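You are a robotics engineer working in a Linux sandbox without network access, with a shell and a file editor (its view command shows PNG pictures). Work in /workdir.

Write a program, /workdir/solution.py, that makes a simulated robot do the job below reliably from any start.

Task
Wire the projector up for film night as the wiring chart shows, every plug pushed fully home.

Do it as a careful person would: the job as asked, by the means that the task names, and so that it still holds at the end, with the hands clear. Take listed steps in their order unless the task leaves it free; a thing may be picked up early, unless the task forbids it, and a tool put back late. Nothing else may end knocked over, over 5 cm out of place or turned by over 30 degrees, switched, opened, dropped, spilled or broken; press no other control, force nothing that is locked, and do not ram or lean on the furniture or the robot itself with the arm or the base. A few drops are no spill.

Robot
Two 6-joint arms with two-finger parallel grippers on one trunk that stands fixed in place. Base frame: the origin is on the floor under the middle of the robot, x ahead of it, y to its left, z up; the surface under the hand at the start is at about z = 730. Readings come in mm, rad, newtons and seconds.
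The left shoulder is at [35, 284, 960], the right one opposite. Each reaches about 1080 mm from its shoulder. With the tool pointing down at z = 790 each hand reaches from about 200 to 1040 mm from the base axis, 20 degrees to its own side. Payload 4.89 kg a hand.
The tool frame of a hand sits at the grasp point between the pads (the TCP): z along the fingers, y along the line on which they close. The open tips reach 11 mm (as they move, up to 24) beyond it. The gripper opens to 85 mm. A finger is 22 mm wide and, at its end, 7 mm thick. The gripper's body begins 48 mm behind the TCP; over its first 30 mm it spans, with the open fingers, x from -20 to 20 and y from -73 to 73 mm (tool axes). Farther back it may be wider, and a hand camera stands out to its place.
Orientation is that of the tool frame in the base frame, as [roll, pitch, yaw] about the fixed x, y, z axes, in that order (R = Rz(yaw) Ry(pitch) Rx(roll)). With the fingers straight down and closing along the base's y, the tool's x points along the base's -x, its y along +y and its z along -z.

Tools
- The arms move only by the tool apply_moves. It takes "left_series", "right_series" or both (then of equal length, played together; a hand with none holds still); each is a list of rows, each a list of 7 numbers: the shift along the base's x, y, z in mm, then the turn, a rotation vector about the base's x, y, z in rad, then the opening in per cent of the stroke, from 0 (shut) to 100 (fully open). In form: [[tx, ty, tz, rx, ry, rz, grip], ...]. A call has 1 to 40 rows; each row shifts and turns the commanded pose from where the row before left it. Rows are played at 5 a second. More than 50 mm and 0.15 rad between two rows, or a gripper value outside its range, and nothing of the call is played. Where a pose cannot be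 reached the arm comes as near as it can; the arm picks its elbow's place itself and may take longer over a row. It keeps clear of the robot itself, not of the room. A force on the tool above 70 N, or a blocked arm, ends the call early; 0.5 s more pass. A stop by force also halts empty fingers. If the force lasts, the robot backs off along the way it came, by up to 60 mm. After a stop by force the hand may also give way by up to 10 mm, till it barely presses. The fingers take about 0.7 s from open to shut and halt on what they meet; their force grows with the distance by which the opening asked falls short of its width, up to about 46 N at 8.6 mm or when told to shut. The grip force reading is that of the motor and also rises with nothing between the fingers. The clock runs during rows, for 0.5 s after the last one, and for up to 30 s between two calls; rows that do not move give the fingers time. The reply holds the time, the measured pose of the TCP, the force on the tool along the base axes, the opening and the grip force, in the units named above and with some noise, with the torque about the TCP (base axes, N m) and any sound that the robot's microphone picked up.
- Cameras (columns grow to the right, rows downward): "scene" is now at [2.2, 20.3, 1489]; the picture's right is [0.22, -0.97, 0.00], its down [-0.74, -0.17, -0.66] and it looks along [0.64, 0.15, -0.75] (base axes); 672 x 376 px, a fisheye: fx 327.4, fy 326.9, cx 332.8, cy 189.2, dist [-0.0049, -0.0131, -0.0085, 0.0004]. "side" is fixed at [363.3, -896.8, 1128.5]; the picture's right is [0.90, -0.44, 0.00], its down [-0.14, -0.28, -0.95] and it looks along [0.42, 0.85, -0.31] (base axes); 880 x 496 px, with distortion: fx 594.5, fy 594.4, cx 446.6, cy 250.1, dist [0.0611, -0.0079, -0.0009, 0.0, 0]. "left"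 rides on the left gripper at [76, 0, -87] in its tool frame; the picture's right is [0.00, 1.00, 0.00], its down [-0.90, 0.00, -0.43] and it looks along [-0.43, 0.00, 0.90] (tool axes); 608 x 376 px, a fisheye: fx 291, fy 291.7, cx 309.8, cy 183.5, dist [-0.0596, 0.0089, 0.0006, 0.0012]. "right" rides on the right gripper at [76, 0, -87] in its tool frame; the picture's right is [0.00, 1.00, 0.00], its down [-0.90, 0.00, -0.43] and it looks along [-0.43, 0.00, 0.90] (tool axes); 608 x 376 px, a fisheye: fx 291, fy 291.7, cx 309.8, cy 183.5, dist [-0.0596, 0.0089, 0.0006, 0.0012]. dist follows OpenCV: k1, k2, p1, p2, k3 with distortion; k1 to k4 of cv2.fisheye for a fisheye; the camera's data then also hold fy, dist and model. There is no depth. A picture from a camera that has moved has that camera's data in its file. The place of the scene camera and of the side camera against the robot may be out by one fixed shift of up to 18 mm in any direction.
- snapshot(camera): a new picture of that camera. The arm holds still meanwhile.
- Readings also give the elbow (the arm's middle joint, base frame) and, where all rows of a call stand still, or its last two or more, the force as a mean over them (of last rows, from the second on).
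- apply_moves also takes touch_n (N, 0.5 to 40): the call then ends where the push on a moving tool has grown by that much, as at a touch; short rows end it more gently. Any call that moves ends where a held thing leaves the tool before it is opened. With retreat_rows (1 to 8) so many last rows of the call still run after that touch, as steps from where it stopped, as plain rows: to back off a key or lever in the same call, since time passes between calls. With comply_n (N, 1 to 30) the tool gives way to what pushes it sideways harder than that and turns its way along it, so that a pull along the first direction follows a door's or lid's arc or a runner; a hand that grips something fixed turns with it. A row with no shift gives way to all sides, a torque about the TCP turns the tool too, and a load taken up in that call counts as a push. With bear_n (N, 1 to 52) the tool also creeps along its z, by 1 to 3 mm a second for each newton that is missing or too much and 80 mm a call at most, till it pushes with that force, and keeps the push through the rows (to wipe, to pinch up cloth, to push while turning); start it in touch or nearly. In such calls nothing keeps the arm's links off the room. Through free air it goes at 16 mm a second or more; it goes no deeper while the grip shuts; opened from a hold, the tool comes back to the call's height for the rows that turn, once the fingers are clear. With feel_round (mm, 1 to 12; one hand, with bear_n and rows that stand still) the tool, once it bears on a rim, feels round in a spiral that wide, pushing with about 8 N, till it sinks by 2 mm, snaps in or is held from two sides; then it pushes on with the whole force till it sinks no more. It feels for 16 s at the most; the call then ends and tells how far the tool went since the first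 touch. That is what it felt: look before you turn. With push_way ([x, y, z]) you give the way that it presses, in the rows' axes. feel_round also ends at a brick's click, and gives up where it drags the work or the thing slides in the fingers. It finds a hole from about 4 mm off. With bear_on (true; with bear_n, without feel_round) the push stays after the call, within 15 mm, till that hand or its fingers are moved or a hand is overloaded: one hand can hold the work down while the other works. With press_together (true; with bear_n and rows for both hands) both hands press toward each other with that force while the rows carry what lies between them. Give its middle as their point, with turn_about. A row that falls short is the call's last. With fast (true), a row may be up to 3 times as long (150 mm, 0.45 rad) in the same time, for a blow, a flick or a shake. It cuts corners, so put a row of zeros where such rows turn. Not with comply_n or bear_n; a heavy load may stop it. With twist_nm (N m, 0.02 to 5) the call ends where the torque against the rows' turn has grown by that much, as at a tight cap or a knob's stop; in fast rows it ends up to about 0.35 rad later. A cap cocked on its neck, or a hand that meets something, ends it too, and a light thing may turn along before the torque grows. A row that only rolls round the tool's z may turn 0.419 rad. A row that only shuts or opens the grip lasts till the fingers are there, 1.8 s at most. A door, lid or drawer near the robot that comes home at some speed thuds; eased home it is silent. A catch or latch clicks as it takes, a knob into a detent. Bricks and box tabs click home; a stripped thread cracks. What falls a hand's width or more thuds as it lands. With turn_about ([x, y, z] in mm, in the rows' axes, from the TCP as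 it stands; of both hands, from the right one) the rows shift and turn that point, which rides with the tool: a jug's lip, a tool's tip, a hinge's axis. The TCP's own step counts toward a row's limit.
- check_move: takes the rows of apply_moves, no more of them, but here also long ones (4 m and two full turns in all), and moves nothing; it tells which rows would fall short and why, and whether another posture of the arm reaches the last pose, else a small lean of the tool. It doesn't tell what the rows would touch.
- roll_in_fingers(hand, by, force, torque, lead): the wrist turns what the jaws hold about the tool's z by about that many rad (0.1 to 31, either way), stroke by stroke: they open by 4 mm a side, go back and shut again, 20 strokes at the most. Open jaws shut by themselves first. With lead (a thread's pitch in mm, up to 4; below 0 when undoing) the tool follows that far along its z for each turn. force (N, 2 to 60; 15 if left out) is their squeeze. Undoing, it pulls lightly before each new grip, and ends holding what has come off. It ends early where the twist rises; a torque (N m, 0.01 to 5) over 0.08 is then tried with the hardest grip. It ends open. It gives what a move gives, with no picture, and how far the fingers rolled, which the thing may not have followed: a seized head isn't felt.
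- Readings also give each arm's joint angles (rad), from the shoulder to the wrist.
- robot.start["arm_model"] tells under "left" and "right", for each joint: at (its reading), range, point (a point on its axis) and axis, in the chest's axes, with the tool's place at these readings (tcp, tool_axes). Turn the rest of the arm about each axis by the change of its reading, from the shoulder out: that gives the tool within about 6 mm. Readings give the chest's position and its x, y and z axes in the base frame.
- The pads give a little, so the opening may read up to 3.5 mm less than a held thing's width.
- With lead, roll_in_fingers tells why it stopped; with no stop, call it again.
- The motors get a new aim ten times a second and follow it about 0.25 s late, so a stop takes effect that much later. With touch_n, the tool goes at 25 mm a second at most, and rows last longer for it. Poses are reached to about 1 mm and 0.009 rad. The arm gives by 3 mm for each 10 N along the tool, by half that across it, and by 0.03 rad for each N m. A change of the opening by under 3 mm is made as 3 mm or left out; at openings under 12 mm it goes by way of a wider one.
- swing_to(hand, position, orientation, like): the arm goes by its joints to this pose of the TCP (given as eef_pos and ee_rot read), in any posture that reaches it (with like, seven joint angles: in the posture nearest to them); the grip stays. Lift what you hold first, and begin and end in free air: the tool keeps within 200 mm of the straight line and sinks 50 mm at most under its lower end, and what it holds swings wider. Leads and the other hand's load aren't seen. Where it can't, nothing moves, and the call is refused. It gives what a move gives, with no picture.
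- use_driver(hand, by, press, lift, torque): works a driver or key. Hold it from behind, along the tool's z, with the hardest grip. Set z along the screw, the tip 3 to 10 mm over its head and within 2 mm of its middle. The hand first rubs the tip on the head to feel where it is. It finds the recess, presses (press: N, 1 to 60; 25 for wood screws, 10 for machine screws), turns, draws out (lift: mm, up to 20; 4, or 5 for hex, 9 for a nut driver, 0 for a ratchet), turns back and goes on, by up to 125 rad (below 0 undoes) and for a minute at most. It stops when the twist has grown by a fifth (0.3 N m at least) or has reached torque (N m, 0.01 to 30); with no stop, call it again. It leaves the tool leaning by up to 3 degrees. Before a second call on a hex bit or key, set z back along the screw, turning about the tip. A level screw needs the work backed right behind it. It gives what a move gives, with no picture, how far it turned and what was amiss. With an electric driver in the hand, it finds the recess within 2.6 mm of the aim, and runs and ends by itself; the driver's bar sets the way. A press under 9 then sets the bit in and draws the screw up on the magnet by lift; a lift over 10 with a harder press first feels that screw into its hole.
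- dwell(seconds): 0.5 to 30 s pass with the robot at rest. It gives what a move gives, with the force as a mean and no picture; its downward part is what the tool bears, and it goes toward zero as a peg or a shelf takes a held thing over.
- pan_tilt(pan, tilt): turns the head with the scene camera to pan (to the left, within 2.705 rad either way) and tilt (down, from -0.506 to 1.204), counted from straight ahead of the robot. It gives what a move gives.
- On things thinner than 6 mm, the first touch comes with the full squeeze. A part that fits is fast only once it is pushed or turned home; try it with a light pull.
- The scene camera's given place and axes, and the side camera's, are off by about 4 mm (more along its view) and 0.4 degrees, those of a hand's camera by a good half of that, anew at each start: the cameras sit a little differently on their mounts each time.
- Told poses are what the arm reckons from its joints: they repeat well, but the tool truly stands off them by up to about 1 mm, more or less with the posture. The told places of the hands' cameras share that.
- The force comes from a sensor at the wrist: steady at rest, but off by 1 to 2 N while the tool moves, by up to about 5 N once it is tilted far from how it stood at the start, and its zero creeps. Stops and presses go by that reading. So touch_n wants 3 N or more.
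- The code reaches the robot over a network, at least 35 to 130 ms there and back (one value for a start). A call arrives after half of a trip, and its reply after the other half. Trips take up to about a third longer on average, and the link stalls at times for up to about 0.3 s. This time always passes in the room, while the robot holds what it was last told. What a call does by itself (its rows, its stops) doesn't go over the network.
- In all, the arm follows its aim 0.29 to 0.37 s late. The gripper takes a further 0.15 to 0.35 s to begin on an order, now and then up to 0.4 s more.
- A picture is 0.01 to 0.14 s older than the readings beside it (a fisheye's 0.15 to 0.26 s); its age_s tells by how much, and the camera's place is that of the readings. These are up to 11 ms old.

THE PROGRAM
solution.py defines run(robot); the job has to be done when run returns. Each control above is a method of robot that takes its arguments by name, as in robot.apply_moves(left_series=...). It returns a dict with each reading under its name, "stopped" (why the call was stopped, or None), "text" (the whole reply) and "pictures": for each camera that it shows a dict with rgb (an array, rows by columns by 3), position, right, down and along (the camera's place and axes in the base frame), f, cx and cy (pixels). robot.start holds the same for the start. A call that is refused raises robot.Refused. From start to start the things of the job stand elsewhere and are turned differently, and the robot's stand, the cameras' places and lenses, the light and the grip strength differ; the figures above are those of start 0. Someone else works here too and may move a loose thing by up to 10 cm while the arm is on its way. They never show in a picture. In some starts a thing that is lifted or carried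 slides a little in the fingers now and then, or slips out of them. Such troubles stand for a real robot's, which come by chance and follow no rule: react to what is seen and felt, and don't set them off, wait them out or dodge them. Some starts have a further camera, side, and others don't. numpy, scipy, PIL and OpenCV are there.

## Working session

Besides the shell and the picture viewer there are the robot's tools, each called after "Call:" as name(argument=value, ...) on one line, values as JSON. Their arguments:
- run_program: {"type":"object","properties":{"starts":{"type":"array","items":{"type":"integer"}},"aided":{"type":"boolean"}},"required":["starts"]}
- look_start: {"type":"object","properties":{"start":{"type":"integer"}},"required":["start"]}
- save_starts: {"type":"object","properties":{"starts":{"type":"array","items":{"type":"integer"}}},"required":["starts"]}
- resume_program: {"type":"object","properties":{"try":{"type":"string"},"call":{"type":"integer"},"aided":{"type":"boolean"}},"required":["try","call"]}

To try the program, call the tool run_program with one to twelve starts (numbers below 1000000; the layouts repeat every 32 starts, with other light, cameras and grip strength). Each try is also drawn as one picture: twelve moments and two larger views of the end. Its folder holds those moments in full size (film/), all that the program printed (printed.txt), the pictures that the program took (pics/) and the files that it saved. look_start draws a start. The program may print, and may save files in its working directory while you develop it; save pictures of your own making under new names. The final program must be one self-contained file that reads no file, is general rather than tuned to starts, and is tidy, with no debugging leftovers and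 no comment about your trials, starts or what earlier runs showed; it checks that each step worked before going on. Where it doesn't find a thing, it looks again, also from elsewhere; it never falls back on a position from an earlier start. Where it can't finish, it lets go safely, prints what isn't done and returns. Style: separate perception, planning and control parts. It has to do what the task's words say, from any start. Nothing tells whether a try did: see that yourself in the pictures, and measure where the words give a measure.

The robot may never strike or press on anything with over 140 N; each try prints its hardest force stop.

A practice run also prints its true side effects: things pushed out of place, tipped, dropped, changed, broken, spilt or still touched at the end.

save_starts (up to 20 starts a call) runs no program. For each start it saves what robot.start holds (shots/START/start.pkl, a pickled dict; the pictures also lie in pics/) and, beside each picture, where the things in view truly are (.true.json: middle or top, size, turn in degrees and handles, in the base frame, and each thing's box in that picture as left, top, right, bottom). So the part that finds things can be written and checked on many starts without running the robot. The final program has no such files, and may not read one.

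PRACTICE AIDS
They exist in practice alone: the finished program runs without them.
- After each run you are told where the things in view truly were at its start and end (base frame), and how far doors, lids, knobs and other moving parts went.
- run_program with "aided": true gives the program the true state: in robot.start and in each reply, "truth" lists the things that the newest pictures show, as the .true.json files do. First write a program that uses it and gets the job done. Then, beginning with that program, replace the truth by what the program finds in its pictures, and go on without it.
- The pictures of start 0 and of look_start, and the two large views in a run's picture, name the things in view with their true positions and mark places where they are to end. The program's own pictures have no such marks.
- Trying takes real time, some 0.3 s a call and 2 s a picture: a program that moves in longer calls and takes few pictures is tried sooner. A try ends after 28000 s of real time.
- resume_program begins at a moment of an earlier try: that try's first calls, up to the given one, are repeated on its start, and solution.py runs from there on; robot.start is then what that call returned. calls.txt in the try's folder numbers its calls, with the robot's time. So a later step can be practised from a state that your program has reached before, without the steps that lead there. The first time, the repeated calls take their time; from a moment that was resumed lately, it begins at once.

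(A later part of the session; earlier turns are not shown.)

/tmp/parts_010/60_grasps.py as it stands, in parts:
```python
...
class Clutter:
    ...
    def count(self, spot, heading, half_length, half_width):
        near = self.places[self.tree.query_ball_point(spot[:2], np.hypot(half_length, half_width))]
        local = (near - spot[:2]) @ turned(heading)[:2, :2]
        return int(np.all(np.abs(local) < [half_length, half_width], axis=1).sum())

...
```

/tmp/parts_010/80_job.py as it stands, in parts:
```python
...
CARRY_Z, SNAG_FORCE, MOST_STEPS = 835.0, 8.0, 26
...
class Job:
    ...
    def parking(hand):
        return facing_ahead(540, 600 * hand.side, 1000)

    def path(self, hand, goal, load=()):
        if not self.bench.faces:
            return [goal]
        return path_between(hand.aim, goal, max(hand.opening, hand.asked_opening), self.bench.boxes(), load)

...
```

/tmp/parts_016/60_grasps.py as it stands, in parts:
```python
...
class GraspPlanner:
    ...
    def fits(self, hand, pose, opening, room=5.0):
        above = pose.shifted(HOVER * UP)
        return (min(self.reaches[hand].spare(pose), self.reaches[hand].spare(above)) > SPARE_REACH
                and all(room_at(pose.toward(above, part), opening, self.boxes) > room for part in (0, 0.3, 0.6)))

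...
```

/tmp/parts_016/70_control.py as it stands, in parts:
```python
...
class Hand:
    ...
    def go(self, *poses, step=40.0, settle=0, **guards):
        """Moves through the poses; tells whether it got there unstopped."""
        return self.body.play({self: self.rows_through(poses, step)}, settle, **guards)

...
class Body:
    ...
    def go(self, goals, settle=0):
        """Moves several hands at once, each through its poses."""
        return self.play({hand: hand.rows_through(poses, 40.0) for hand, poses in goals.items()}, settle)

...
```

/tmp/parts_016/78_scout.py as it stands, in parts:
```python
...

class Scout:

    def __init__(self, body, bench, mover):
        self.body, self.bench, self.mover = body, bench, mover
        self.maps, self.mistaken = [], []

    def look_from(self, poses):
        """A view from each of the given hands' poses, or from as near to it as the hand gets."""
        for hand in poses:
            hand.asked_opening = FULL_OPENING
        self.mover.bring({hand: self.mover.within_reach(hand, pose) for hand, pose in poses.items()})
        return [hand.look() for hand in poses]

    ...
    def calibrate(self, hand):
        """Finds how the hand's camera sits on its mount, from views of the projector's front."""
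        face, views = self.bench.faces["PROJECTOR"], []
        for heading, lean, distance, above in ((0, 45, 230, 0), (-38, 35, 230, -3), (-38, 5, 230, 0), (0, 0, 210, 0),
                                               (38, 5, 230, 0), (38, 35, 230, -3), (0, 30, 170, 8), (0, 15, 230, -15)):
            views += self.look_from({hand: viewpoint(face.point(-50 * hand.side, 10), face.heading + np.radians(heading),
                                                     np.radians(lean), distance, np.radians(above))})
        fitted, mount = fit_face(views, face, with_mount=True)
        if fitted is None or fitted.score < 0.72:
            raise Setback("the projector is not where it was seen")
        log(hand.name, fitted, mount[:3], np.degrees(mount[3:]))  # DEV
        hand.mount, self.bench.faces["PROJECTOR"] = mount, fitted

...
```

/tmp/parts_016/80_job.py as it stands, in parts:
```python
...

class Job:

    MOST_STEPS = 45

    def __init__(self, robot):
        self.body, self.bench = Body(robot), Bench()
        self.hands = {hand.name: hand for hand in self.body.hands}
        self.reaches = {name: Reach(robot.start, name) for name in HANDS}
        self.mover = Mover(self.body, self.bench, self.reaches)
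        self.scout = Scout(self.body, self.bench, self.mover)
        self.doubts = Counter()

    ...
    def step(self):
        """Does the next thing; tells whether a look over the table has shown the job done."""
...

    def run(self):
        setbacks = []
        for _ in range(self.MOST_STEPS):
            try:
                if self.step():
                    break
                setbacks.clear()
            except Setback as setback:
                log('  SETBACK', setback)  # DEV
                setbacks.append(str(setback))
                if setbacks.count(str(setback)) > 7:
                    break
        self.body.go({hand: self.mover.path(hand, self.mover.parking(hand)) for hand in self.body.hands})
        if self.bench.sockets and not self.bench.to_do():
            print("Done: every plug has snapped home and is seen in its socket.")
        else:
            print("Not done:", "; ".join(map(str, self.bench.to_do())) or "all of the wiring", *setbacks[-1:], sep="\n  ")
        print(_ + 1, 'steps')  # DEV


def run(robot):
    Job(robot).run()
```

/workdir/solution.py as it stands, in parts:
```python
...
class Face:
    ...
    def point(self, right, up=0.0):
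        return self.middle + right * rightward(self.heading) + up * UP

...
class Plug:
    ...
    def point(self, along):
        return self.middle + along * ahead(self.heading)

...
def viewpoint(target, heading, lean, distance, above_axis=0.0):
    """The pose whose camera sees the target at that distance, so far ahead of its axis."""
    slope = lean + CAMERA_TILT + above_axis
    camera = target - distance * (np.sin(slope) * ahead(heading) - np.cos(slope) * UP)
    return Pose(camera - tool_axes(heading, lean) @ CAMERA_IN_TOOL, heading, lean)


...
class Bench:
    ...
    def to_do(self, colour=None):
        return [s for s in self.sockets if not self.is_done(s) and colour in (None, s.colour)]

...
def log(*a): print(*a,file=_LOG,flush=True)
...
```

```bash
cd /workdir && awk 'length>120 {print FILENAME": "FNR": "$0}' parts/*.py | grep -v '# DEV'; python - <<'EOF'
import ast,re,collections
src=open('/tmp/final.py').read(); t=ast.parse(src)
words=collections.Counter(re.findall(r'[A-Za-z_]\w*',src))
names=set()
for n in ast.walk(t):
    if isinstance(n,(ast.FunctionDef,ast.ClassDef)): names.add(n.name)
    elif isinstance(n,ast.Name) and isinstance(n.ctx,ast.Store): names.add(n.id)
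    elif isinstance(n,ast.Attribute) and isinstance(n.ctx,ast.Store): names.add(n.attr)
    elif isinstance(n,ast.alias): names.add(n.name)
    elif isinstance(n,ast.arg): names.add(n.arg)
print('once:',[n for n in names if words[n]<2])
for f in ast.walk(t):
    if isinstance(f,ast.FunctionDef):
        st={n.id for n in ast.walk(f) if isinstance(n,ast.Name) and isinstance(n.ctx,ast.Store)}|{a.arg for a in f.args.args}
        ld={n.id for n in ast.walk(f) if isinstance(n,ast.Name) and isinstance(n.ctx,ast.Load)}
        u=st-ld-{'_','self'}
        if u: print(f.name,u)
print(re.findall(r'.*(?:log\(|DEV\b|truth|open\().*',src))
EOF
cat parts/30_sockets.py parts/45_chart.py | grep -v '# DEV'; sed -n 122,171p parts/40_plugs.py
```

```text
parts/60_grasps.py: 255:             if (cost < best_cost and clutter.arches.distance(place)[0] > 35 and self.fits(grasp.hand, pose, 40, room=8.0)
parts/78_scout.py: 46:             views += self.look_from({hand: viewpoint(face.point(-50 * hand.side, 10), face.heading + np.radians(heading),
parts/80_job.py: 146:             print("Not done:", "; ".join(map(str, self.bench.to_do())) or "all of the wiring", *setbacks[-1:], sep="\n  ")
once: ['numpy', '__str__']
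[]

# =============================================================================
# Perception: devices and their sockets
# =============================================================================

FINE = 0.125


@dataclass(frozen=True)
class Mark:
    """A part of a socket's drawing: its middle from the socket's, and its size."""
    right: float
    up: float
    width: float
    height: float


def label_width(label):
    return lettering(label).shape[1] * LABEL_EM / 100


def whole_mark(label):
    return Mark(0.0, 8.0, 2 * round(label_width(label) / 2) + 4.0, 32.0)


def hole_mark(label):
    width, height = SOCKET_HOLES[label.split()[0]]
    return Mark(0.0, 0.0, 2 * round(width / 2) + 8.0, 2 * round(height / 2) + 8.0)


def marks_of(face, label, fine):
    """What there is to see of a socket, as a whole or in parts; a plug hides the hole."""
    half, taken = round(label_width(label) / 2) + 2.0, label in face.taken
    if not fine:
        return [Mark(0.0, LABEL_RISE, 2 * half, 16.0) if taken else whole_mark(label)]
    halves = [Mark(side * half / 2, LABEL_RISE, half, 12.0) for side in (-1, 1)]
    return halves if taken else [hole_mark(label)] + halves


@lru_cache(maxsize=None)
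def socket_drawing(label, light_print, mark, step):
    """How the mark looks from straight ahead: brighter than the case above 0, darker below."""
    points = grid(np.array([mark.right, mark.up]), np.array([1, 0]), np.array([0, -1]),
                  mark.width, mark.height, FINE)
    right, up = points[..., 0], points[..., 1]
    ink = lettering(label)
    scale = 100 / LABEL_EM
    text = ndimage.map_coordinates(ink, [(LABEL_RISE - up) * scale + (ink.shape[0] - 1) / 2,
                                         right * scale + (ink.shape[1] - 1) / 2], order=1)
    width, height = SOCKET_HOLES[label.split()[0]]
    if width == height:
        outside = np.hypot(right, up) - width / 2
    else:
        outside = np.maximum(np.abs(right) - width / 2, np.abs(up) - height / 2)
    print_tone, rim_tone, hole_tone = (1.0, 0.4, -0.2) if light_print else (-1.0, -0.45, -1.1)
    drawing = np.select([outside < 0, outside < SOCKET_RIM], [hole_tone, rim_tone], text * print_tone)
    drawing = cv2.GaussianBlur(drawing.astype(np.float32), (0, 0), max(0.5, 0.7 * step) / FINE)
    return cv2.resize(drawing, (round(mark.width / step), round(mark.height / step)),
                      interpolation=cv2.INTER_AREA)


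@dataclass
class Sighting:
    """Where a view shows a point of a face."""
    view: View
    right: float
    up: float
    pixel: np.ndarray
    score: float


def sight_mark(view, face, label, mark, radius, step=0.5):
    """Looks for a mark within the radius of where the face's pose puts it."""
    right = dict(face.shape.sockets)[label] + mark.right
    points = grid(face.point(right, mark.up), rightward(face.heading), -UP,
                  mark.width + 2 * radius, mark.height + 2 * radius, step)
    patch, seen = view.sample(view.grey, points)
    margin = round(radius / step)
    if seen[margin:-margin, margin:-margin].mean() < 0.85:
        return None
    patch[~seen] = np.median(patch[seen])
    score, shift = best_match(patch, socket_drawing(label, face.shape.light_print, mark, step))
    found = face.point(right + shift[0] * step, mark.up - shift[1] * step)
    return Sighting(view, right, mark.up, view.project(found), score)


def sight_face(views, face, radius, fine):
    sightings = [sight_mark(view, face, label, mark, radius)
                 for view in views for label, _ in face.shape.sockets for mark in marks_of(face, label, fine)]
    return [s for s in sightings if s]


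def solve_face(sightings, face, with_mount=False):
    """The pose, and if asked the camera's mount, that explain the sightings best."""
    views = {s.view for s in sightings}

    def posed(x):
        return replace(face, middle=x[:3].copy(), heading=x[3])

    def misfit(x):
        trial = posed(x)
        priors = [(x[2] - TABLE_Z - SOCKET_HEIGHT) / (3.0 if with_mount else 0.8), (x[3] - face.heading) / 0.15]
        if with_mount:
            for view in views:
                view.set_mount(x[4:])
            priors += [*(x[4:7] / 2.5), *(x[7:] / 0.005)]
        errors = [(s.view.project(trial.point(s.right, s.up)) - s.pixel) / 0.3 for s in sightings]
        return np.concatenate([np.ravel(errors), priors])

    first = np.r_[face.middle, face.heading, np.zeros(6 if with_mount else 0)]
    scale = np.array([1, 1, 1, 0.01, 1, 1, 1, 0.005, 0.005, 0.005])[:len(first)]
    best = least_squares(misfit, first, loss="soft_l1", x_scale=scale).x
    misfit(best)
    return posed(best), best[4:]


def fit_face(views, face, with_mount=False):
    """Sharpens a face's pose. Gives it with its score, or None; and the camera's mount."""
    mount = None
    for radius, fine, least in ((12, False, 0.5), (4, False, 0.55), (2, True, 0.65), (2, True, 0.65)):
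        sightings = [s for s in sight_face(views, face, radius, fine) if s.score > least]
        if len(sightings) < (2 if fine else 1):
            return None, None
        face, mount = solve_face(sightings, face, with_mount)
    per_socket = {}
    for s in sight_face(views, face, 1, False):
        per_socket[s.right] = max(per_socket.get(s.right, 0.0), s.score)
    if 2 * len(per_socket) < len(face.shape.sockets) or not per_socket:
        return None, None
    return replace(face, score=float(np.mean(list(per_socket.values())))), mount


def guess_faces(view, names):
    """Sweeps upright strips at socket height through the view; gives the likeliest poses by device."""
    step, length = 1.0, 560
    distances = np.arange(110.0, 400.0, 2.0)
    band = whole_mark("POWER")
    rows, band_z = round(band.height / step), TABLE_Z + SOCKET_HEIGHT + band.up
    guesses = {name: [] for name in names}
    for heading in np.radians(np.arange(-36, 37, 9)):
        right, into = rightward(heading), ahead(heading)
        foot = np.array([*view.place[:2], band_z])
        strips = np.concatenate([grid(foot + d * into, right, -UP, length, band.height, step) for d in distances])
        image, seen = view.sample(view.grey, strips)
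        image[~seen] = np.median(image)
        for name in names:
            shape = DEVICES[name]
            for label, place in shape.sockets[:2]:
                drawing = socket_drawing(label, shape.light_print, whole_mark(label), step)
                scores = cv2.matchTemplate(image, drawing, cv2.TM_CCOEFF_NORMED)[::rows]
                k, column = np.unravel_index(np.argmax(scores), scores.shape)
                aside = (column - (scores.shape[1] - 1) / 2) * step
                middle = foot + distances[k] * into + (aside - place) * right - band.up * UP
                guesses[name].append(Face(name, middle, heading, scores[k, column]))
    return guesses


def find_faces(views, taken):
    """The fronts that the views show, of the devices that are given with their taken sockets."""
    guesses = [guess_faces(view, taken) for view in views]
    fitted = []
    for name in taken:
        likeliest = sorted((g for by_name in guesses for g in by_name[name]), key=lambda g: -g.score)[:4]
        fitted += [fit_face(views, replace(guess, taken=taken[name]))[0] for guess in likeliest]
    faces = {}
    for face in sorted(filter(None, fitted), key=lambda face: -face.score):
        if face.score > 0.72 and all(np.linalg.norm(face.middle - other.middle) > 70 for other in faces.values()):
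            faces.setdefault(face.name, face)
    return faces


# =============================================================================
# Perception: the wiring chart
# =============================================================================

# The chart in pixels of a sheet on which a lead's bar is BAR long.
BAR, ROW_PITCH, BOX_WIDTH, NAME_DROP, NAME_EM = 170, 70, 128, 12, 28.0


def bars_in(rgb, seen):
    """By colour, the left and right ends of the long, thin and nearly level patches of ink."""
    tone = rgb / (cv2.medianBlur(rgb.astype(np.uint8), 61) + 1.0)
    patches, _ = ndimage.label(ndimage.binary_opening(seen & (tone.min(axis=2) < 0.68), np.ones((4, 4))))
    bars = {colour: [] for colour in PLUGS}
    for number, (rows, columns) in enumerate(ndimage.find_objects(patches), 1):
        y, x = np.nonzero(patches[rows, columns] == number)
        if 90 < x.max() < 280:
            line, ink = np.polyfit(x, y, 1), tone[rows, columns][y, x].mean(axis=0)
            if abs(line[0]) < 0.3 and np.std(y - np.polyval(line, x)) < 0.04 * x.max():
                colour = ("red", "green", "blue")[np.argmax(ink)] if np.ptp(ink) > 0.15 else "black"
                bars[colour].append([(columns.start + end, rows.start + np.polyval(line, end)) for end in (0, x.max())])
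    return bars


def flatten_chart(rgb, seen):
    """The leads' colours from the top row down and the sheet seen from straight ahead, or None."""
    bars = bars_in(rgb, seen)
    flat = np.array([(x, ROW_PITCH * (row + 0.5)) for row in range(len(bars)) for x in (BOX_WIDTH, BOX_WIDTH + BAR)])
    for choice in product(*bars.values()):
        rows = sorted(zip(bars, choice), key=lambda row: row[1][0][1])
        ends = np.array([end for _, bar in rows for end in bar])
        warp, _ = cv2.findHomography(ends, flat)
        if warp is not None and np.abs(cv2.perspectiveTransform(ends[None], warp)[0] - flat).max() < 4.0:
            size = (BAR + 2 * BOX_WIDTH, ROW_PITCH * len(bars))
            return [colour for colour, _ in rows], cv2.warpPerspective(rgb.mean(axis=2), warp, size)
    return None


@lru_cache(maxsize=None)
def name_drawing(label):
    ink = lettering(label)
    spare = round((BOX_WIDTH - 14) * 100 / NAME_EM) - ink.shape[1]
    ink = np.pad(ink, ((8, 8), (spare // 2, spare - spare // 2)))
    ink = cv2.GaussianBlur(ink, (0, 0), 100 / NAME_EM)
    return -cv2.resize(ink, None, fx=NAME_EM / 100, fy=NAME_EM / 100, interpolation=cv2.INTER_AREA)


def read_row(strip, colour):
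    """The two sockets, of those that the lead's plugs fit, whose names the row's boxes show; or None."""
    fitting = [Socket(device, label, colour) for device, shape in DEVICES.items() for label, _ in shape.sockets
               if SOCKET_HOLES[label.split()[0]] == SOCKET_HOLES[PLUGS[colour].socket]]
    line = ROW_PITCH // 2 + NAME_DROP
    left, right = ({s: best_match(box, name_drawing(s.label))[0] for s in fitting}
                   for box in (strip[line - 18:line + 18, :BOX_WIDTH], strip[line - 18:line + 18, -BOX_WIDTH:]))
    first, second = max((pair for pair in permutations(fitting, 2) if pair[0].device != pair[1].device),
                        key=lambda pair: left[pair[0]] + right[pair[1]])
    return [first, second] if min(left[first], right[second]) > 0.6 else None


def read_chart(view, centre):
    """The sockets that the chart near the centre names, or None if the view does not show it plainly."""
    flattened = flatten_chart(*view.sample(view.rgb, grid(centre, rightward(0.0), -UP, 760, 560, 1.0)))
    if flattened is None:
        return None
    colours, sheet = flattened
    rows = [read_row(strip, colour) for strip, colour in zip(np.split(sheet, len(colours)), colours)]
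    return None if None in rows else [socket for row in rows for socket in row]


    def raised(self, points, height):
        """Where things that show at those points of the map are, if they hang so high above it."""
        return points + (self.view.place - points) * height / (self.view.place[2] - MAP_Z)


def follow_lead(maps, colour, place, heading, length):
    """Points of a lead, followed from a place on for that length at most, also past what hides a bit of it."""
    def best_way(widest_turn, gap):
        headings = heading + np.radians(np.arange(-widest_turn, widest_turn + 1, 5))
        ways = np.stack([np.cos(headings), np.sin(headings), 0 * headings], axis=-1)
        rays = place + ways[:, None] * (gap + np.arange(3.0, 16.0, 3.0))[:, None]
        shown = np.max([table.at(table.shares[colour], rays).mean(axis=1) for table in maps], axis=0)
        scores = shown - 0.1 * np.abs(headings - heading)
        return headings[np.argmax(scores)] if scores.max() > 0.25 + gap / 100 else None

    points = []
    while LEAD_STEP * len(points) < length:
        ways = (best_way(widest_turn, gap) for widest_turn, gap in ((40, 0), (20, 15), (15, 30)))
        heading = next((way for way in ways if way is not None), None)
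        if heading is None:
            break
        place = place + LEAD_STEP * ahead(heading)
        points.append(place)
    return tuple(points)


def lead_ends(maps, colour):
    """Stand-ins for plugs, with no score, at both ends of the longest stretch of that lead in sight."""
    seeds = np.vstack([table.points[table.covered(colour)] for table in maps])
    around = np.radians(np.arange(0, 180, 10))
    rays = np.array([np.outer(np.arange(-12, 13, 3), ahead(heading)) for heading in around])
    longest = ()
    for seed in seeds[::len(seeds) // 16 + 1]:
        shown = np.max([table.at(table.shares[colour], seed + rays).mean(axis=1) for table in maps], axis=0)
        back, forth = (follow_lead(maps, colour, seed, around[np.argmax(shown)] + turn, 500) for turn in (np.pi, 0))
        longest = max(longest, (*back[::-1], seed, *forth), key=len)
    if len(longest) < 12:
        return []
    return [Plug(colour, lead[0], heading_of(lead[0] - lead[4]), lead=lead[4:4 + round(LEAD_NEAR_PLUG / LEAD_STEP)])
            for lead in (longest, longest[::-1])]


def distinct(plugs, least=0.5):
    """Of plugs that were found at the same place, the clearest."""
    kept = []
    for plug in sorted(plugs, key=lambda p: -p.score):
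        if plug.score > least and not any(plug.is_near(other, 15) for other in kept):
            kept.append(plug)
    return kept
```

```bash
cd /workdir && python - <<'EOF'
def sub(path, old, new):
    s=open(path).read()
    assert s.count(old)==1, (path, old, s.count(old))
    open(path,'w').write(s.replace(old,new))
sub('parts/60_grasps.py','''            if (cost < best_cost and clutter.arches.distance(place)[0] > 35 and self.fits(grasp.hand, pose, 40, room=8.0)
''','''            if (cost < best_cost and clutter.arches.distance(place)[0] > 35
                    and self.fits(grasp.hand, pose, 40, room=8.0)
''')
sub('parts/78_scout.py','''        for heading, lean, distance, above in ((0, 45, 230, 0), (-38, 35, 230, -3), (-38, 5, 230, 0), (0, 0, 210, 0),
                                               (38, 5, 230, 0), (38, 35, 230, -3), (0, 30, 170, 8), (0, 15, 230, -15)):
            views += self.look_from({hand: viewpoint(face.point(-50 * hand.side, 10), face.heading + np.radians(heading),
                                                     np.radians(lean), distance, np.radians(above))})
''','''        target = face.point(-50 * hand.side, 10)
        for turn, lean, distance, above in ((0, 45, 230, 0), (-38, 35, 230, -3), (-38, 5, 230, 0), (0, 0, 210, 0),
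                                            (38, 5, 230, 0), (38, 35, 230, -3), (0, 30, 170, 8), (0, 15, 230, -15)):
            pose = viewpoint(target, face.heading + np.radians(turn), np.radians(lean), distance, np.radians(above))
            views += self.look_from({hand: pose})
''')
p='parts/80_job.py'
s=open(p).read()
i=s.index('    def run(self):'); j=s.index('def run(robot)')
s=s[:i]+'''    def work(self):
        """Goes on till the job is seen to be done or is stuck; gives what held it up, or None."""
        setbacks = Counter()
        for _ in range(self.MOST_STEPS):
            try:
                if self.step():
                    print(_ + 1, 'steps')  # DEV
                    return None
                setbacks.clear()
            except Setback as setback:
                log('  SETBACK', setback)  # DEV
                setbacks[str(setback)] += 1
                if setbacks[str(setback)] > self.MOST_REPEATS:
                    return str(setback)
        return "too many tries were needed"

    def run(self):
        hindrance = self.work()
        self.body.go({hand: self.mover.path(hand, self.mover.parking(hand)) for hand in self.body.hands})
        if hindrance is None:
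            print("Done: every plug has snapped home, and a last look shows none come out.")
        else:
            left = self.bench.to_do() or ["the last check" if self.bench.sockets else "all of the wiring"]
            print(f"Not done, because {hindrance}:", *left, sep="\\n  ")


'''+s[j:]
s=s.replace('    MOST_STEPS = 45\n','    MOST_STEPS, MOST_REPEATS = 60, 7\n')
s=s.replace('''class Job:

''','''class Job:
    """Looks, chooses a plug and handles it, over and over, till the wiring is as the chart shows."""

''')
open(p,'w').write(s)
sub('parts/78_scout.py','''class Scout:

''','''class Scout:
    """Keeps the bench up to date, and the newest maps of the table."""

''')
s=open('parts/70_control.py').read()
print(s[:300])
EOF
dev/build.sh final; awk 'length>120' solution.py; sed -n '/^class Job/,$p' solution.py | head -40
```

```text
# =============================================================================
# Control
# =============================================================================

class Setback(Exception):
    """A step did not work out; the job goes on from a new look at the table."""


class Hand:
    """
1943 solution.py
class Job:
    """Looks, chooses a plug and handles it, over and over, till the wiring is as the chart shows."""

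    MOST_STEPS, MOST_REPEATS = 60, 7

    def __init__(self, robot):
        self.body, self.bench = Body(robot), Bench()
        self.hands = {hand.name: hand for hand in self.body.hands}
        self.reaches = {name: Reach(robot.start, name) for name in HANDS}
        self.mover = Mover(self.body, self.bench, self.reaches)
        self.scout = Scout(self.body, self.bench, self.mover)
        self.doubts = Counter()

    @property
    def planner(self):
        return GraspPlanner(self.reaches, self.bench.boxes())

    def choose(self, plugs):
        for task in self.bench.order(plugs):
            grasp = self.planner.best_grasp(task, Clutter(self.scout.maps, task))
            if grasp:
                return task, grasp
        raise Setback("no loose plug is in sight and in reach")

    def settle_grasp(self, task, grasp):
        """Measures the plug from close by, last with the hand that is to take it; gives the grasp as planned anew."""
        first, settled = self.hands[grasp.hand], None
        for hand in (first, self.body.other(first)):
            plug, table = self.scout.look_closely(hand, task.plug)
            if plug:
                task.plug = plug
                settled = self.planner.best_grasp(task, Clutter([table], task), hand.name)
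                if settled is None or settled.hand == hand.name:
                    break
        if settled is None:
            task.tries["looks"] += 1
            self.scout.mistaken.append(task.plug)
            raise Setback("the plug is not where it was seen, or out of reach")
        return settled
```

Call:
run_program(starts=[1003,1036,1069,1102,1135,1168,1201,1234,1268,1301,1334,1367])

```text
start 1003: the program ran to its end; ended at 1051 s after 496 calls; force stops 0; side effects: none; picture: runs/017_start1003/film.png
truly, at the start (base frame, mm): red lead middle [800.0, 218.0, 733.0]; red plug middle [785.0, 423.0, 736.0], turned 4.0 degrees; red plug middle [811.0, 14.0, 736.0], turned -176.0 degrees; green lead middle [773.0, 119.0, 733.0]; green plug middle [727.0, 387.0, 735.0], turned 9.0 degrees; green plug middle [813.0, -150.0, 735.0], turned -173.0 degrees; black lead middle [801.0, -172.0, 733.0]; black plug middle [746.0, 67.0, 736.0], turned 15.0 degrees; black plug middle [836.0, -414.0, 736.0], turned -173.0 degrees; blue lead middle [658.0, -211.0, 733.0]; blue plug middle [648.0, -4.0, 737.0], turned 2.0 degrees; blue plug middle [664.0, -417.0, 737.0], turned -178.0 degrees; loudspeaker middle [918.0, 359.0, 806.0], turned -75.0 degrees
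truly, at the end (base frame, mm): red lead middle [755.0, 148.0, 760.0]; red plug middle [864.0, 205.0, 782.0], turned -91.0 degrees; red plug middle [861.0, 89.0, 781.0], turned -87.0 degrees; green lead middle [722.0, 168.0, 754.0]; green plug middle [828.0, 335.0, 782.0], turned -75.0 degrees; green plug middle [863.0, 31.0, 782.0], turned -89.0 degrees; black lead middle [752.0, -221.0, 755.0]; black plug middle [865.0, -89.0, 782.0], turned -89.0 degrees; black plug middle [864.0, -347.0, 782.0], turned -90.0 degrees; blue lead middle [766.0, -301.0, 760.0]; blue plug middle [866.0, -199.0, 782.0], turned -89.0 degrees; blue plug middle [865.0, -403.0, 782.0], turned -90.0 degrees
Done: every plug has snapped home, and a last look shows none come out.

start 1036: the program ran to its end; ended at 969 s after 483 calls; force stops 0; side effects: none; picture: runs/017_start1036/film.png
truly, at the start (base frame, mm): red lead middle [778.0, 177.0, 733.0]; red plug middle [746.0, 380.0, 736.0], turned 8.0 degrees; red plug middle [805.0, -26.0, 736.0], turned -173.0 degrees; green lead middle [750.0, 21.0, 733.0]; green plug middle [728.0, 291.0, 735.0], turned 5.0 degrees; green plug middle [771.0, -249.0, 735.0], turned -176.0 degrees; black lead middle [746.0, -94.0, 734.0]; black plug middle [750.0, 129.0, 740.0], turned 31.0 degrees; black plug middle [717.0, -329.0, 736.0], turned 176.0 degrees; blue lead middle [725.0, -242.0, 733.0]; blue plug middle [677.0, -41.0, 737.0], turned 12.0 degrees; blue plug middle [766.0, -444.0, 737.0], turned -171.0 degrees; loudspeaker middle [933.0, 331.0, 806.0], turned -87.0 degrees
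truly, at the end (base frame, mm): red lead middle [755.0, 152.0, 763.0]; red plug middle [864.0, 205.0, 782.0], turned -91.0 degrees; red plug middle [856.0, 80.0, 781.0], turned -85.0 degrees; green lead middle [727.0, 168.0, 755.0]; green plug middle [839.0, 326.0, 782.0], turned -87.0 degrees; green plug middle [861.0, 23.0, 782.0], turned -88.0 degrees; black lead middle [750.0, -218.0, 755.0]; black plug middle [863.0, -96.0, 782.0], turned -91.0 degrees; black plug middle [863.0, -347.0, 781.0], turned -89.0 degrees; blue lead middle [766.0, -301.0, 761.0]; blue plug middle [866.0, -199.0, 782.0], turned -89.0 degrees; blue plug middle [866.0, -403.0, 782.0], turned -90.0 degrees
Done: every plug has snapped home, and a last look shows none come out.

start 1069: the program ran to its end; ended at 1092 s after 536 calls; force stops 0; side effects: none; picture: runs/017_start1069/film.png
truly, at the start (base frame, mm): red lead middle [810.0, 228.0, 733.0]; red plug middle [809.0, 433.0, 736.0], turned 0.0 degrees; red plug middle [807.0, 23.0, 736.0], turned 180.0 degrees; green lead middle [716.0, 27.0, 733.0]; green plug middle [677.0, 291.0, 735.0], turned -157.0 degrees; green plug middle [761.0, -231.0, 735.0], turned 26.0 degrees; black lead middle [797.0, -91.0, 733.0]; black plug middle [740.0, 143.0, 736.0], turned 25.0 degrees; black plug middle [823.0, -333.0, 736.0], turned -171.0 degrees; blue lead middle [678.0, -144.0, 733.0]; blue plug middle [654.0, 61.0, 737.0], turned 6.0 degrees; blue plug middle [699.0, -350.0, 737.0], turned -174.0 degrees
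truly, at the end (base frame, mm): red lead middle [743.0, 146.0, 764.0]; red plug middle [865.0, 205.0, 782.0], turned -91.0 degrees; red plug middle [826.0, 72.0, 781.0], turned 91.0 degrees; green lead middle [738.0, 164.0, 752.0]; green plug middle [850.0, 349.0, 782.0], turned 100.0 degrees; green plug middle [839.0, 15.0, 782.0], turned 101.0 degrees; black lead middle [748.0, -230.0, 754.0]; black plug middle [861.0, -102.0, 782.0], turned -82.0 degrees; black plug middle [864.0, -347.0, 782.0], turned -90.0 degrees; blue lead middle [766.0, -301.0, 762.0]; blue plug middle [866.0, -199.0, 782.0], turned -90.0 degrees; blue plug middle [866.0, -403.0, 782.0], turned -91.0 degrees
Done: every plug has snapped home, and a last look shows none come out.

start 1102: the program ran to its end; ended at 1124 s after 539 calls; force stops 0; side effects: none; picture: runs/017_start1102/film.png
truly, at the start (base frame, mm): red lead middle [783.0, 115.0, 733.0]; red plug middle [747.0, 317.0, 736.0], turned 7.0 degrees; red plug middle [815.0, -88.0, 736.0], turned -172.0 degrees; green lead middle [743.0, 87.0, 733.0]; green plug middle [703.0, 356.0, 735.0], turned 8.0 degrees; green plug middle [781.0, -182.0, 735.0], turned -172.0 degrees; black lead middle [800.0, -121.0, 733.0]; black plug middle [752.0, 119.0, 736.0], turned 13.0 degrees; black plug middle [844.0, -362.0, 736.0], turned -169.0 degrees; blue lead middle [640.0, -85.0, 733.0]; blue plug middle [644.0, 122.0, 737.0], turned -2.0 degrees; blue plug middle [632.0, -291.0, 737.0], turned 178.0 degrees
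truly, at the end (base frame, mm): red lead middle [743.0, 150.0, 760.0]; red plug middle [864.0, 205.0, 782.0], turned -90.0 degrees; red plug middle [835.0, 76.0, 781.0], turned -90.0 degrees; green lead middle [727.0, 187.0, 754.0]; green plug middle [849.0, 349.0, 782.0], turned -96.0 degrees; green plug middle [836.0, 18.0, 782.0], turned -91.0 degrees; black lead middle [735.0, -228.0, 753.0]; black plug middle [832.0, -101.0, 782.0], turned -91.0 degrees; black plug middle [864.0, -347.0, 782.0], turned -91.0 degrees; blue lead middle [767.0, -301.0, 761.0]; blue plug middle [866.0, -199.0, 782.0], turned -90.0 degrees; blue plug middle [866.0, -403.0, 782.0], turned -90.0 degrees
Done: every plug has snapped home, and a last look shows none come out.

start 1135: the program ran to its end; ended at 1076 s after 534 calls; force stops 0; side effects: none; picture: runs/017_start1135/film.png
truly, at the start (base frame, mm): red lead middle [796.0, 55.0, 733.0]; red plug middle [771.0, 258.0, 736.0], turned 6.0 degrees; red plug middle [818.0, -149.0, 736.0], turned -173.0 degrees; green lead middle [754.0, 11.0, 733.0]; green plug middle [705.0, 279.0, 735.0], turned 11.0 degrees; green plug middle [829.0, -248.0, 735.0], turned -154.0 degrees; black lead middle [784.0, -185.0, 733.0]; black plug middle [716.0, 50.0, 736.0], turned 16.0 degrees; black plug middle [848.0, -422.0, 736.0], turned -166.0 degrees; blue lead middle [657.0, -222.0, 733.0]; blue plug middle [647.0, -16.0, 737.0], turned 2.0 degrees; blue plug middle [663.0, -429.0, 737.0], turned -178.0 degrees
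truly, at the end (base frame, mm): red lead middle [749.0, 48.0, 759.0]; red plug middle [864.0, 105.0, 782.0], turned -90.0 degrees; red plug middle [843.0, -20.0, 781.0], turned -83.0 degrees; green lead middle [739.0, 79.0, 754.0]; green plug middle [859.0, 258.0, 782.0], turned -74.0 degrees; green plug middle [851.0, -78.0, 782.0], turned -84.0 degrees; black lead middle [748.0, -327.0, 753.0]; black plug middle [861.0, -197.0, 781.0], turned -85.0 degrees; black plug middle [864.0, -446.0, 781.0], turned -91.0 degrees; blue lead middle [765.0, -400.0, 762.0]; blue plug middle [865.0, -299.0, 782.0], turned -90.0 degrees; blue plug middle [866.0, -503.0, 782.0], turned -91.0 degrees
Done: every plug has snapped home, and a last look shows none come out.

start 1168: the program ran to its end; ended at 1190 s after 547 calls; force stops 0; side effects: none; picture: runs/017_start1168/film.png
truly, at the start (base frame, mm): red lead middle [823.0, 114.0, 733.0]; red plug middle [804.0, 318.0, 736.0], turned 5.0 degrees; red plug middle [838.0, -90.0, 736.0], turned -175.0 degrees; green lead middle [799.0, -14.0, 733.0]; green plug middle [770.0, 256.0, 735.0], turned 6.0 degrees; green plug middle [820.0, -282.0, 735.0], turned 180.0 degrees; black lead middle [772.0, -200.0, 734.0]; black plug middle [862.0, 26.0, 737.0], turned -26.0 degrees; black plug middle [709.0, -435.0, 736.0], turned 166.0 degrees; blue lead middle [676.0, -127.0, 733.0]; blue plug middle [638.0, 76.0, 737.0], turned 10.0 degrees; blue plug middle [711.0, -331.0, 737.0], turned -170.0 degrees
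truly, at the end (base frame, mm): red lead middle [758.0, 145.0, 760.0]; red plug middle [864.0, 205.0, 782.0], turned -91.0 degrees; red plug middle [865.0, 80.0, 782.0], turned -88.0 degrees; green lead middle [730.0, 170.0, 754.0]; green plug middle [835.0, 340.0, 782.0], turned -82.0 degrees; green plug middle [867.0, 22.0, 782.0], turned -90.0 degrees; black lead middle [751.0, -223.0, 755.0]; black plug middle [865.0, -98.0, 782.0], turned -90.0 degrees; black plug middle [864.0, -347.0, 781.0], turned -91.0 degrees; blue lead middle [766.0, -301.0, 761.0]; blue plug middle [866.0, -199.0, 782.0], turned -89.0 degrees; blue plug middle [866.0, -403.0, 782.0], turned -90.0 degrees
Done: every plug has snapped home, and a last look shows none come out.

start 1201: the program ran to its end; ended at 1016 s after 490 calls; force stops 0; side effects: none; picture: runs/017_start1201/film.png
truly, at the start (base frame, mm): red lead middle [830.0, 19.0, 733.0]; red plug middle [813.0, 223.0, 736.0], turned 5.0 degrees; red plug middle [847.0, -185.0, 736.0], turned -176.0 degrees; green lead middle [822.0, -117.0, 734.0]; green plug middle [849.0, 153.0, 735.0], turned -7.0 degrees; green plug middle [786.0, -386.0, 735.0], turned 173.0 degrees; black lead middle [740.0, -128.0, 733.0]; black plug middle [733.0, 116.0, 736.0], turned 1.0 degrees; black plug middle [743.0, -373.0, 736.0], turned -179.0 degrees; blue lead middle [639.0, -256.0, 733.0]; blue plug middle [646.0, -50.0, 737.0], turned -2.0 degrees; blue plug middle [629.0, -463.0, 737.0], turned 178.0 degrees; loudspeaker middle [948.0, 270.0, 806.0], turned -81.0 degrees
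truly, at the end (base frame, mm): red lead middle [758.0, 42.0, 761.0]; red plug middle [864.0, 105.0, 782.0], turned -91.0 degrees; red plug middle [865.0, -20.0, 781.0], turned -88.0 degrees; green lead middle [744.0, 80.0, 754.0]; green plug middle [855.0, 256.0, 782.0], turned -81.0 degrees; green plug middle [867.0, -78.0, 782.0], turned -90.0 degrees; black lead middle [756.0, -304.0, 752.0]; black plug middle [864.0, -197.0, 782.0], turned -91.0 degrees; black plug middle [863.0, -446.0, 782.0], turned -92.0 degrees; blue lead middle [766.0, -401.0, 759.0]; blue plug middle [865.0, -299.0, 782.0], turned -90.0 degrees; blue plug middle [865.0, -503.0, 782.0], turned -91.0 degrees
Done: every plug has snapped home, and a last look shows none come out.

start 1234: the program ran to its end; ended at 1147 s after 599 calls; force stops 0; side effects: none; picture: runs/017_start1234/film.png
truly, at the start (base frame, mm): red lead middle [780.0, 72.0, 733.0]; red plug middle [756.0, 275.0, 736.0], turned 7.0 degrees; red plug middle [786.0, -133.0, 736.0], turned 179.0 degrees; green lead middle [653.0, -102.0, 733.0]; green plug middle [672.0, 170.0, 735.0], turned -5.0 degrees; green plug middle [629.0, -372.0, 735.0], turned 175.0 degrees; black lead middle [798.0, -180.0, 733.0]; black plug middle [841.0, 61.0, 736.0], turned -11.0 degrees; black plug middle [751.0, -420.0, 736.0], turned 169.0 degrees; blue lead middle [668.0, -317.0, 733.0]; blue plug middle [670.0, -111.0, 737.0], turned -1.0 degrees; blue plug middle [662.0, -524.0, 737.0], turned 179.0 degrees; loudspeaker middle [909.0, 256.0, 806.0], turned -82.0 degrees
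truly, at the end (base frame, mm): red lead middle [747.0, 38.0, 759.0]; red plug middle [864.0, 105.0, 782.0], turned -91.0 degrees; red plug middle [838.0, -33.0, 781.0], turned -81.0 degrees; green lead middle [733.0, 70.0, 754.0]; green plug middle [847.0, 249.0, 782.0], turned -82.0 degrees; green plug middle [847.0, -90.0, 782.0], turned -83.0 degrees; black lead middle [749.0, -321.0, 753.0]; black plug middle [861.0, -209.0, 782.0], turned -84.0 degrees; black plug middle [864.0, -447.0, 781.0], turned -91.0 degrees; blue lead middle [766.0, -401.0, 761.0]; blue plug middle [866.0, -299.0, 782.0], turned -90.0 degrees; blue plug middle [866.0, -503.0, 782.0], turned -91.0 degrees
Done: every plug has snapped home, and a last look shows none come out.

start 1268: the program ran to its end; ended at 905 s after 437 calls; force stops 0; side effects: none; picture: runs/017_start1268/film.png
truly, at the start (base frame, mm): red lead middle [770.0, 167.0, 733.0]; red plug middle [728.0, 368.0, 736.0], turned 11.0 degrees; red plug middle [808.0, -34.0, 736.0], turned -169.0 degrees; green lead middle [705.0, 173.0, 733.0]; green plug middle [705.0, 445.0, 735.0], turned 0.0 degrees; green plug middle [700.0, -99.0, 735.0], turned 180.0 degrees; black lead middle [787.0, -212.0, 733.0]; black plug middle [767.0, 32.0, 736.0], turned 4.0 degrees; black plug middle [804.0, -455.0, 736.0], turned -176.0 degrees; blue lead middle [652.0, -239.0, 733.0]; blue plug middle [656.0, -32.0, 737.0], turned -2.0 degrees; blue plug middle [644.0, -445.0, 737.0], turned 178.0 degrees
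truly, at the end (base frame, mm): red lead middle [741.0, 151.0, 760.0]; red plug middle [864.0, 205.0, 781.0], turned -91.0 degrees; red plug middle [827.0, 78.0, 782.0], turned -83.0 degrees; green lead middle [724.0, 187.0, 755.0]; green plug middle [836.0, 355.0, 782.0], turned -98.0 degrees; green plug middle [835.0, 20.0, 782.0], turned -83.0 degrees; black lead middle [741.0, -233.0, 754.0]; black plug middle [847.0, -100.0, 781.0], turned -81.0 degrees; black plug middle [864.0, -347.0, 781.0], turned -91.0 degrees; blue lead middle [766.0, -300.0, 762.0]; blue plug middle [866.0, -199.0, 782.0], turned -90.0 degrees; blue plug middle [866.0, -403.0, 782.0], turned -91.0 degrees
Done: every plug has snapped home, and a last look shows none come out.

start 1301: the program ran to its end; ended at 1038 s after 492 calls; force stops 0; side effects: none; picture: runs/017_start1301/film.png
truly, at the start (base frame, mm): red lead middle [809.0, -13.0, 733.0]; red plug middle [799.0, 192.0, 736.0], turned 2.0 degrees; red plug middle [815.0, -218.0, 736.0], turned -178.0 degrees; green lead middle [733.0, -174.0, 733.0]; green plug middle [757.0, 97.0, 735.0], turned -7.0 degrees; green plug middle [680.0, -441.0, 735.0], turned 171.0 degrees; black lead middle [704.0, -215.0, 734.0]; black plug middle [656.0, 21.0, 736.0], turned 14.0 degrees; black plug middle [775.0, -446.0, 736.0], turned -160.0 degrees; blue lead middle [731.0, -410.0, 733.0]; blue plug middle [667.0, -215.0, 737.0], turned 14.0 degrees; blue plug middle [791.0, -608.0, 737.0], turned -162.0 degrees
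truly, at the end (base frame, mm): red lead middle [757.0, -8.0, 761.0]; red plug middle [864.0, 55.0, 782.0], turned -90.0 degrees; red plug middle [865.0, -70.0, 782.0], turned -89.0 degrees; green lead middle [733.0, -2.0, 751.0]; green plug middle [843.0, 170.0, 782.0], turned -76.0 degrees; green plug middle [866.0, -128.0, 782.0], turned -90.0 degrees; black lead middle [749.0, -370.0, 755.0]; black plug middle [865.0, -248.0, 782.0], turned -91.0 degrees; black plug middle [863.0, -496.0, 781.0], turned -94.0 degrees; blue lead middle [768.0, -449.0, 758.0]; blue plug middle [866.0, -349.0, 782.0], turned -90.0 degrees; blue plug middle [866.0, -552.0, 782.0], turned -92.0 degrees
Done: every plug has snapped home, and a last look shows none come out.

start 1334: the program ran to its end; ended at 1111 s after 563 calls; force stops 0; side effects: none; picture: runs/017_start1334/film.png
truly, at the start (base frame, mm): red lead middle [789.0, 13.0, 733.0]; red plug middle [762.0, 216.0, 736.0], turned 7.0 degrees; red plug middle [812.0, -190.0, 736.0], turned -173.0 degrees; green lead middle [725.0, -40.0, 733.0]; green plug middle [717.0, 232.0, 735.0], turned 3.0 degrees; green plug middle [733.0, -311.0, 735.0], turned -179.0 degrees; black lead middle [789.0, -185.0, 733.0]; black plug middle [780.0, 58.0, 738.0], turned -8.0 degrees; black plug middle [828.0, -426.0, 736.0], turned -169.0 degrees; blue lead middle [722.0, -228.0, 734.0]; blue plug middle [738.0, -23.0, 737.0], turned -9.0 degrees; blue plug middle [711.0, -435.0, 737.0], turned 178.0 degrees
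truly, at the end (base frame, mm): red lead middle [751.0, 91.0, 760.0]; red plug middle [863.0, 155.0, 782.0], turned -91.0 degrees; red plug middle [850.0, 35.0, 782.0], turned -86.0 degrees; green lead middle [740.0, 137.0, 756.0]; green plug middle [859.0, 301.0, 782.0], turned -93.0 degrees; green plug middle [857.0, -22.0, 782.0], turned -88.0 degrees; black lead middle [750.0, -269.0, 753.0]; black plug middle [861.0, -142.0, 781.0], turned -87.0 degrees; black plug middle [864.0, -398.0, 781.0], turned -89.0 degrees; blue lead middle [767.0, -348.0, 761.0]; blue plug middle [866.0, -249.0, 782.0], turned -90.0 degrees; blue plug middle [865.0, -452.0, 782.0], turned -93.0 degrees
Done: every plug has snapped home, and a last look shows none come out.

start 1367: the program ran to its end; ended at 1181 s after 570 calls; force stops 0; side effects: none; picture: runs/017_start1367/film.png
truly, at the start (base frame, mm): red lead middle [749.0, 95.0, 733.0]; red plug middle [766.0, 299.0, 736.0], turned -5.0 degrees; red plug middle [728.0, -109.0, 736.0], turned 175.0 degrees; green lead middle [802.0, -13.0, 733.0]; green plug middle [822.0, 258.0, 735.0], turned -5.0 degrees; green plug middle [777.0, -284.0, 735.0], turned 175.0 degrees; black lead middle [882.0, -5.0, 733.0]; black plug middle [875.0, 239.0, 736.0], turned 1.0 degrees; black plug middle [885.0, -250.0, 736.0], turned -179.0 degrees; blue lead middle [709.0, -148.0, 733.0]; blue plug middle [713.0, 58.0, 737.0], turned -2.0 degrees; blue plug middle [701.0, -355.0, 737.0], turned 178.0 degrees
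truly, at the end (base frame, mm): red lead middle [812.0, 118.0, 758.0]; red plug middle [913.0, 204.0, 782.0], turned -88.0 degrees; red plug middle [914.0, 75.0, 781.0], turned -89.0 degrees; green lead middle [787.0, 183.0, 755.0]; green plug middle [889.0, 353.0, 782.0], turned -90.0 degrees; green plug middle [917.0, 17.0, 782.0], turned -90.0 degrees; black lead middle [801.0, -215.0, 756.0]; black plug middle [915.0, -102.0, 782.0], turned -93.0 degrees; black plug middle [913.0, -347.0, 781.0], turned -89.0 degrees; blue lead middle [817.0, -301.0, 760.0]; blue plug middle [916.0, -199.0, 782.0], turned -90.0 degrees; blue plug middle [916.0, -403.0, 782.0], turned -90.0 degrees
Done: every plug has snapped home, and a last look shows none come out.
```

```bash
cd /workdir; cat parts/*.py | grep -v '# DEV' | cmp - solution.py && echo "solution.py = final build"; cp solution.py /tmp/solution_017.py; md5sum solution.py; ls runs/017_start1003 runs/017_start1003/film; ls runs/017_start1003/pics | tail -4; tail -4 runs/017_start1003/calls.txt | cut -c1-260; for r in runs/017_*; do echo "$r snap=$(grep -c 'heard.*snap' $r/calls.txt) pop=$(grep -c 'pop' $r/calls.txt) thud=$(grep -c thud $r/calls.txt) left_tool=$(grep -c 'left the tool' $r/calls.txt) printed=$(wc -l < $r/printed.txt)"; done
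```

```text
solution.py = final build
7611d8e9642db8a980996e67a655e901  solution.py
runs/017_start1003:
calls.txt
film
film.png
pics
printed.txt
solution.py

runs/017_start1003/film:
00_0s.png
01_59s.png
02_95s.png
03_136s.png
04_191s.png
05_265s.png
06_331s.png
07_466s.png
08_646s.png
09_802s.png
10_944s.png
11_1051s.png
547_right.json
547_right.png
549_left.json
549_left.png
493 1042.7 s snapshot
494 1045.9 s apply_moves
495 1046.0 s snapshot
496 1051.2 s apply_moves
runs/017_start1003 snap=0 pop=0 thud=0 left_tool=0 printed=1
runs/017_start1036 snap=0 pop=0 thud=0 left_tool=0 printed=1
runs/017_start1069 snap=0 pop=0 thud=0 left_tool=0 printed=1
runs/017_start1102 snap=0 pop=0 thud=0 left_tool=0 printed=1
runs/017_start1135 snap=0 pop=0 thud=0 left_tool=0 printed=1
runs/017_start1168 snap=0 pop=0 thud=0 left_tool=0 printed=1
runs/017_start1201 snap=0 pop=0 thud=0 left_tool=0 printed=1
runs/017_start1234 snap=0 pop=0 thud=0 left_tool=0 printed=1
runs/017_start1268 snap=0 pop=0 thud=0 left_tool=0 printed=1
runs/017_start1301 snap=0 pop=0 thud=0 left_tool=0 printed=1
runs/017_start1334 snap=0 pop=0 thud=0 left_tool=0 printed=1
runs/017_start1367 snap=0 pop=0 thud=0 left_tool=0 printed=1
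```

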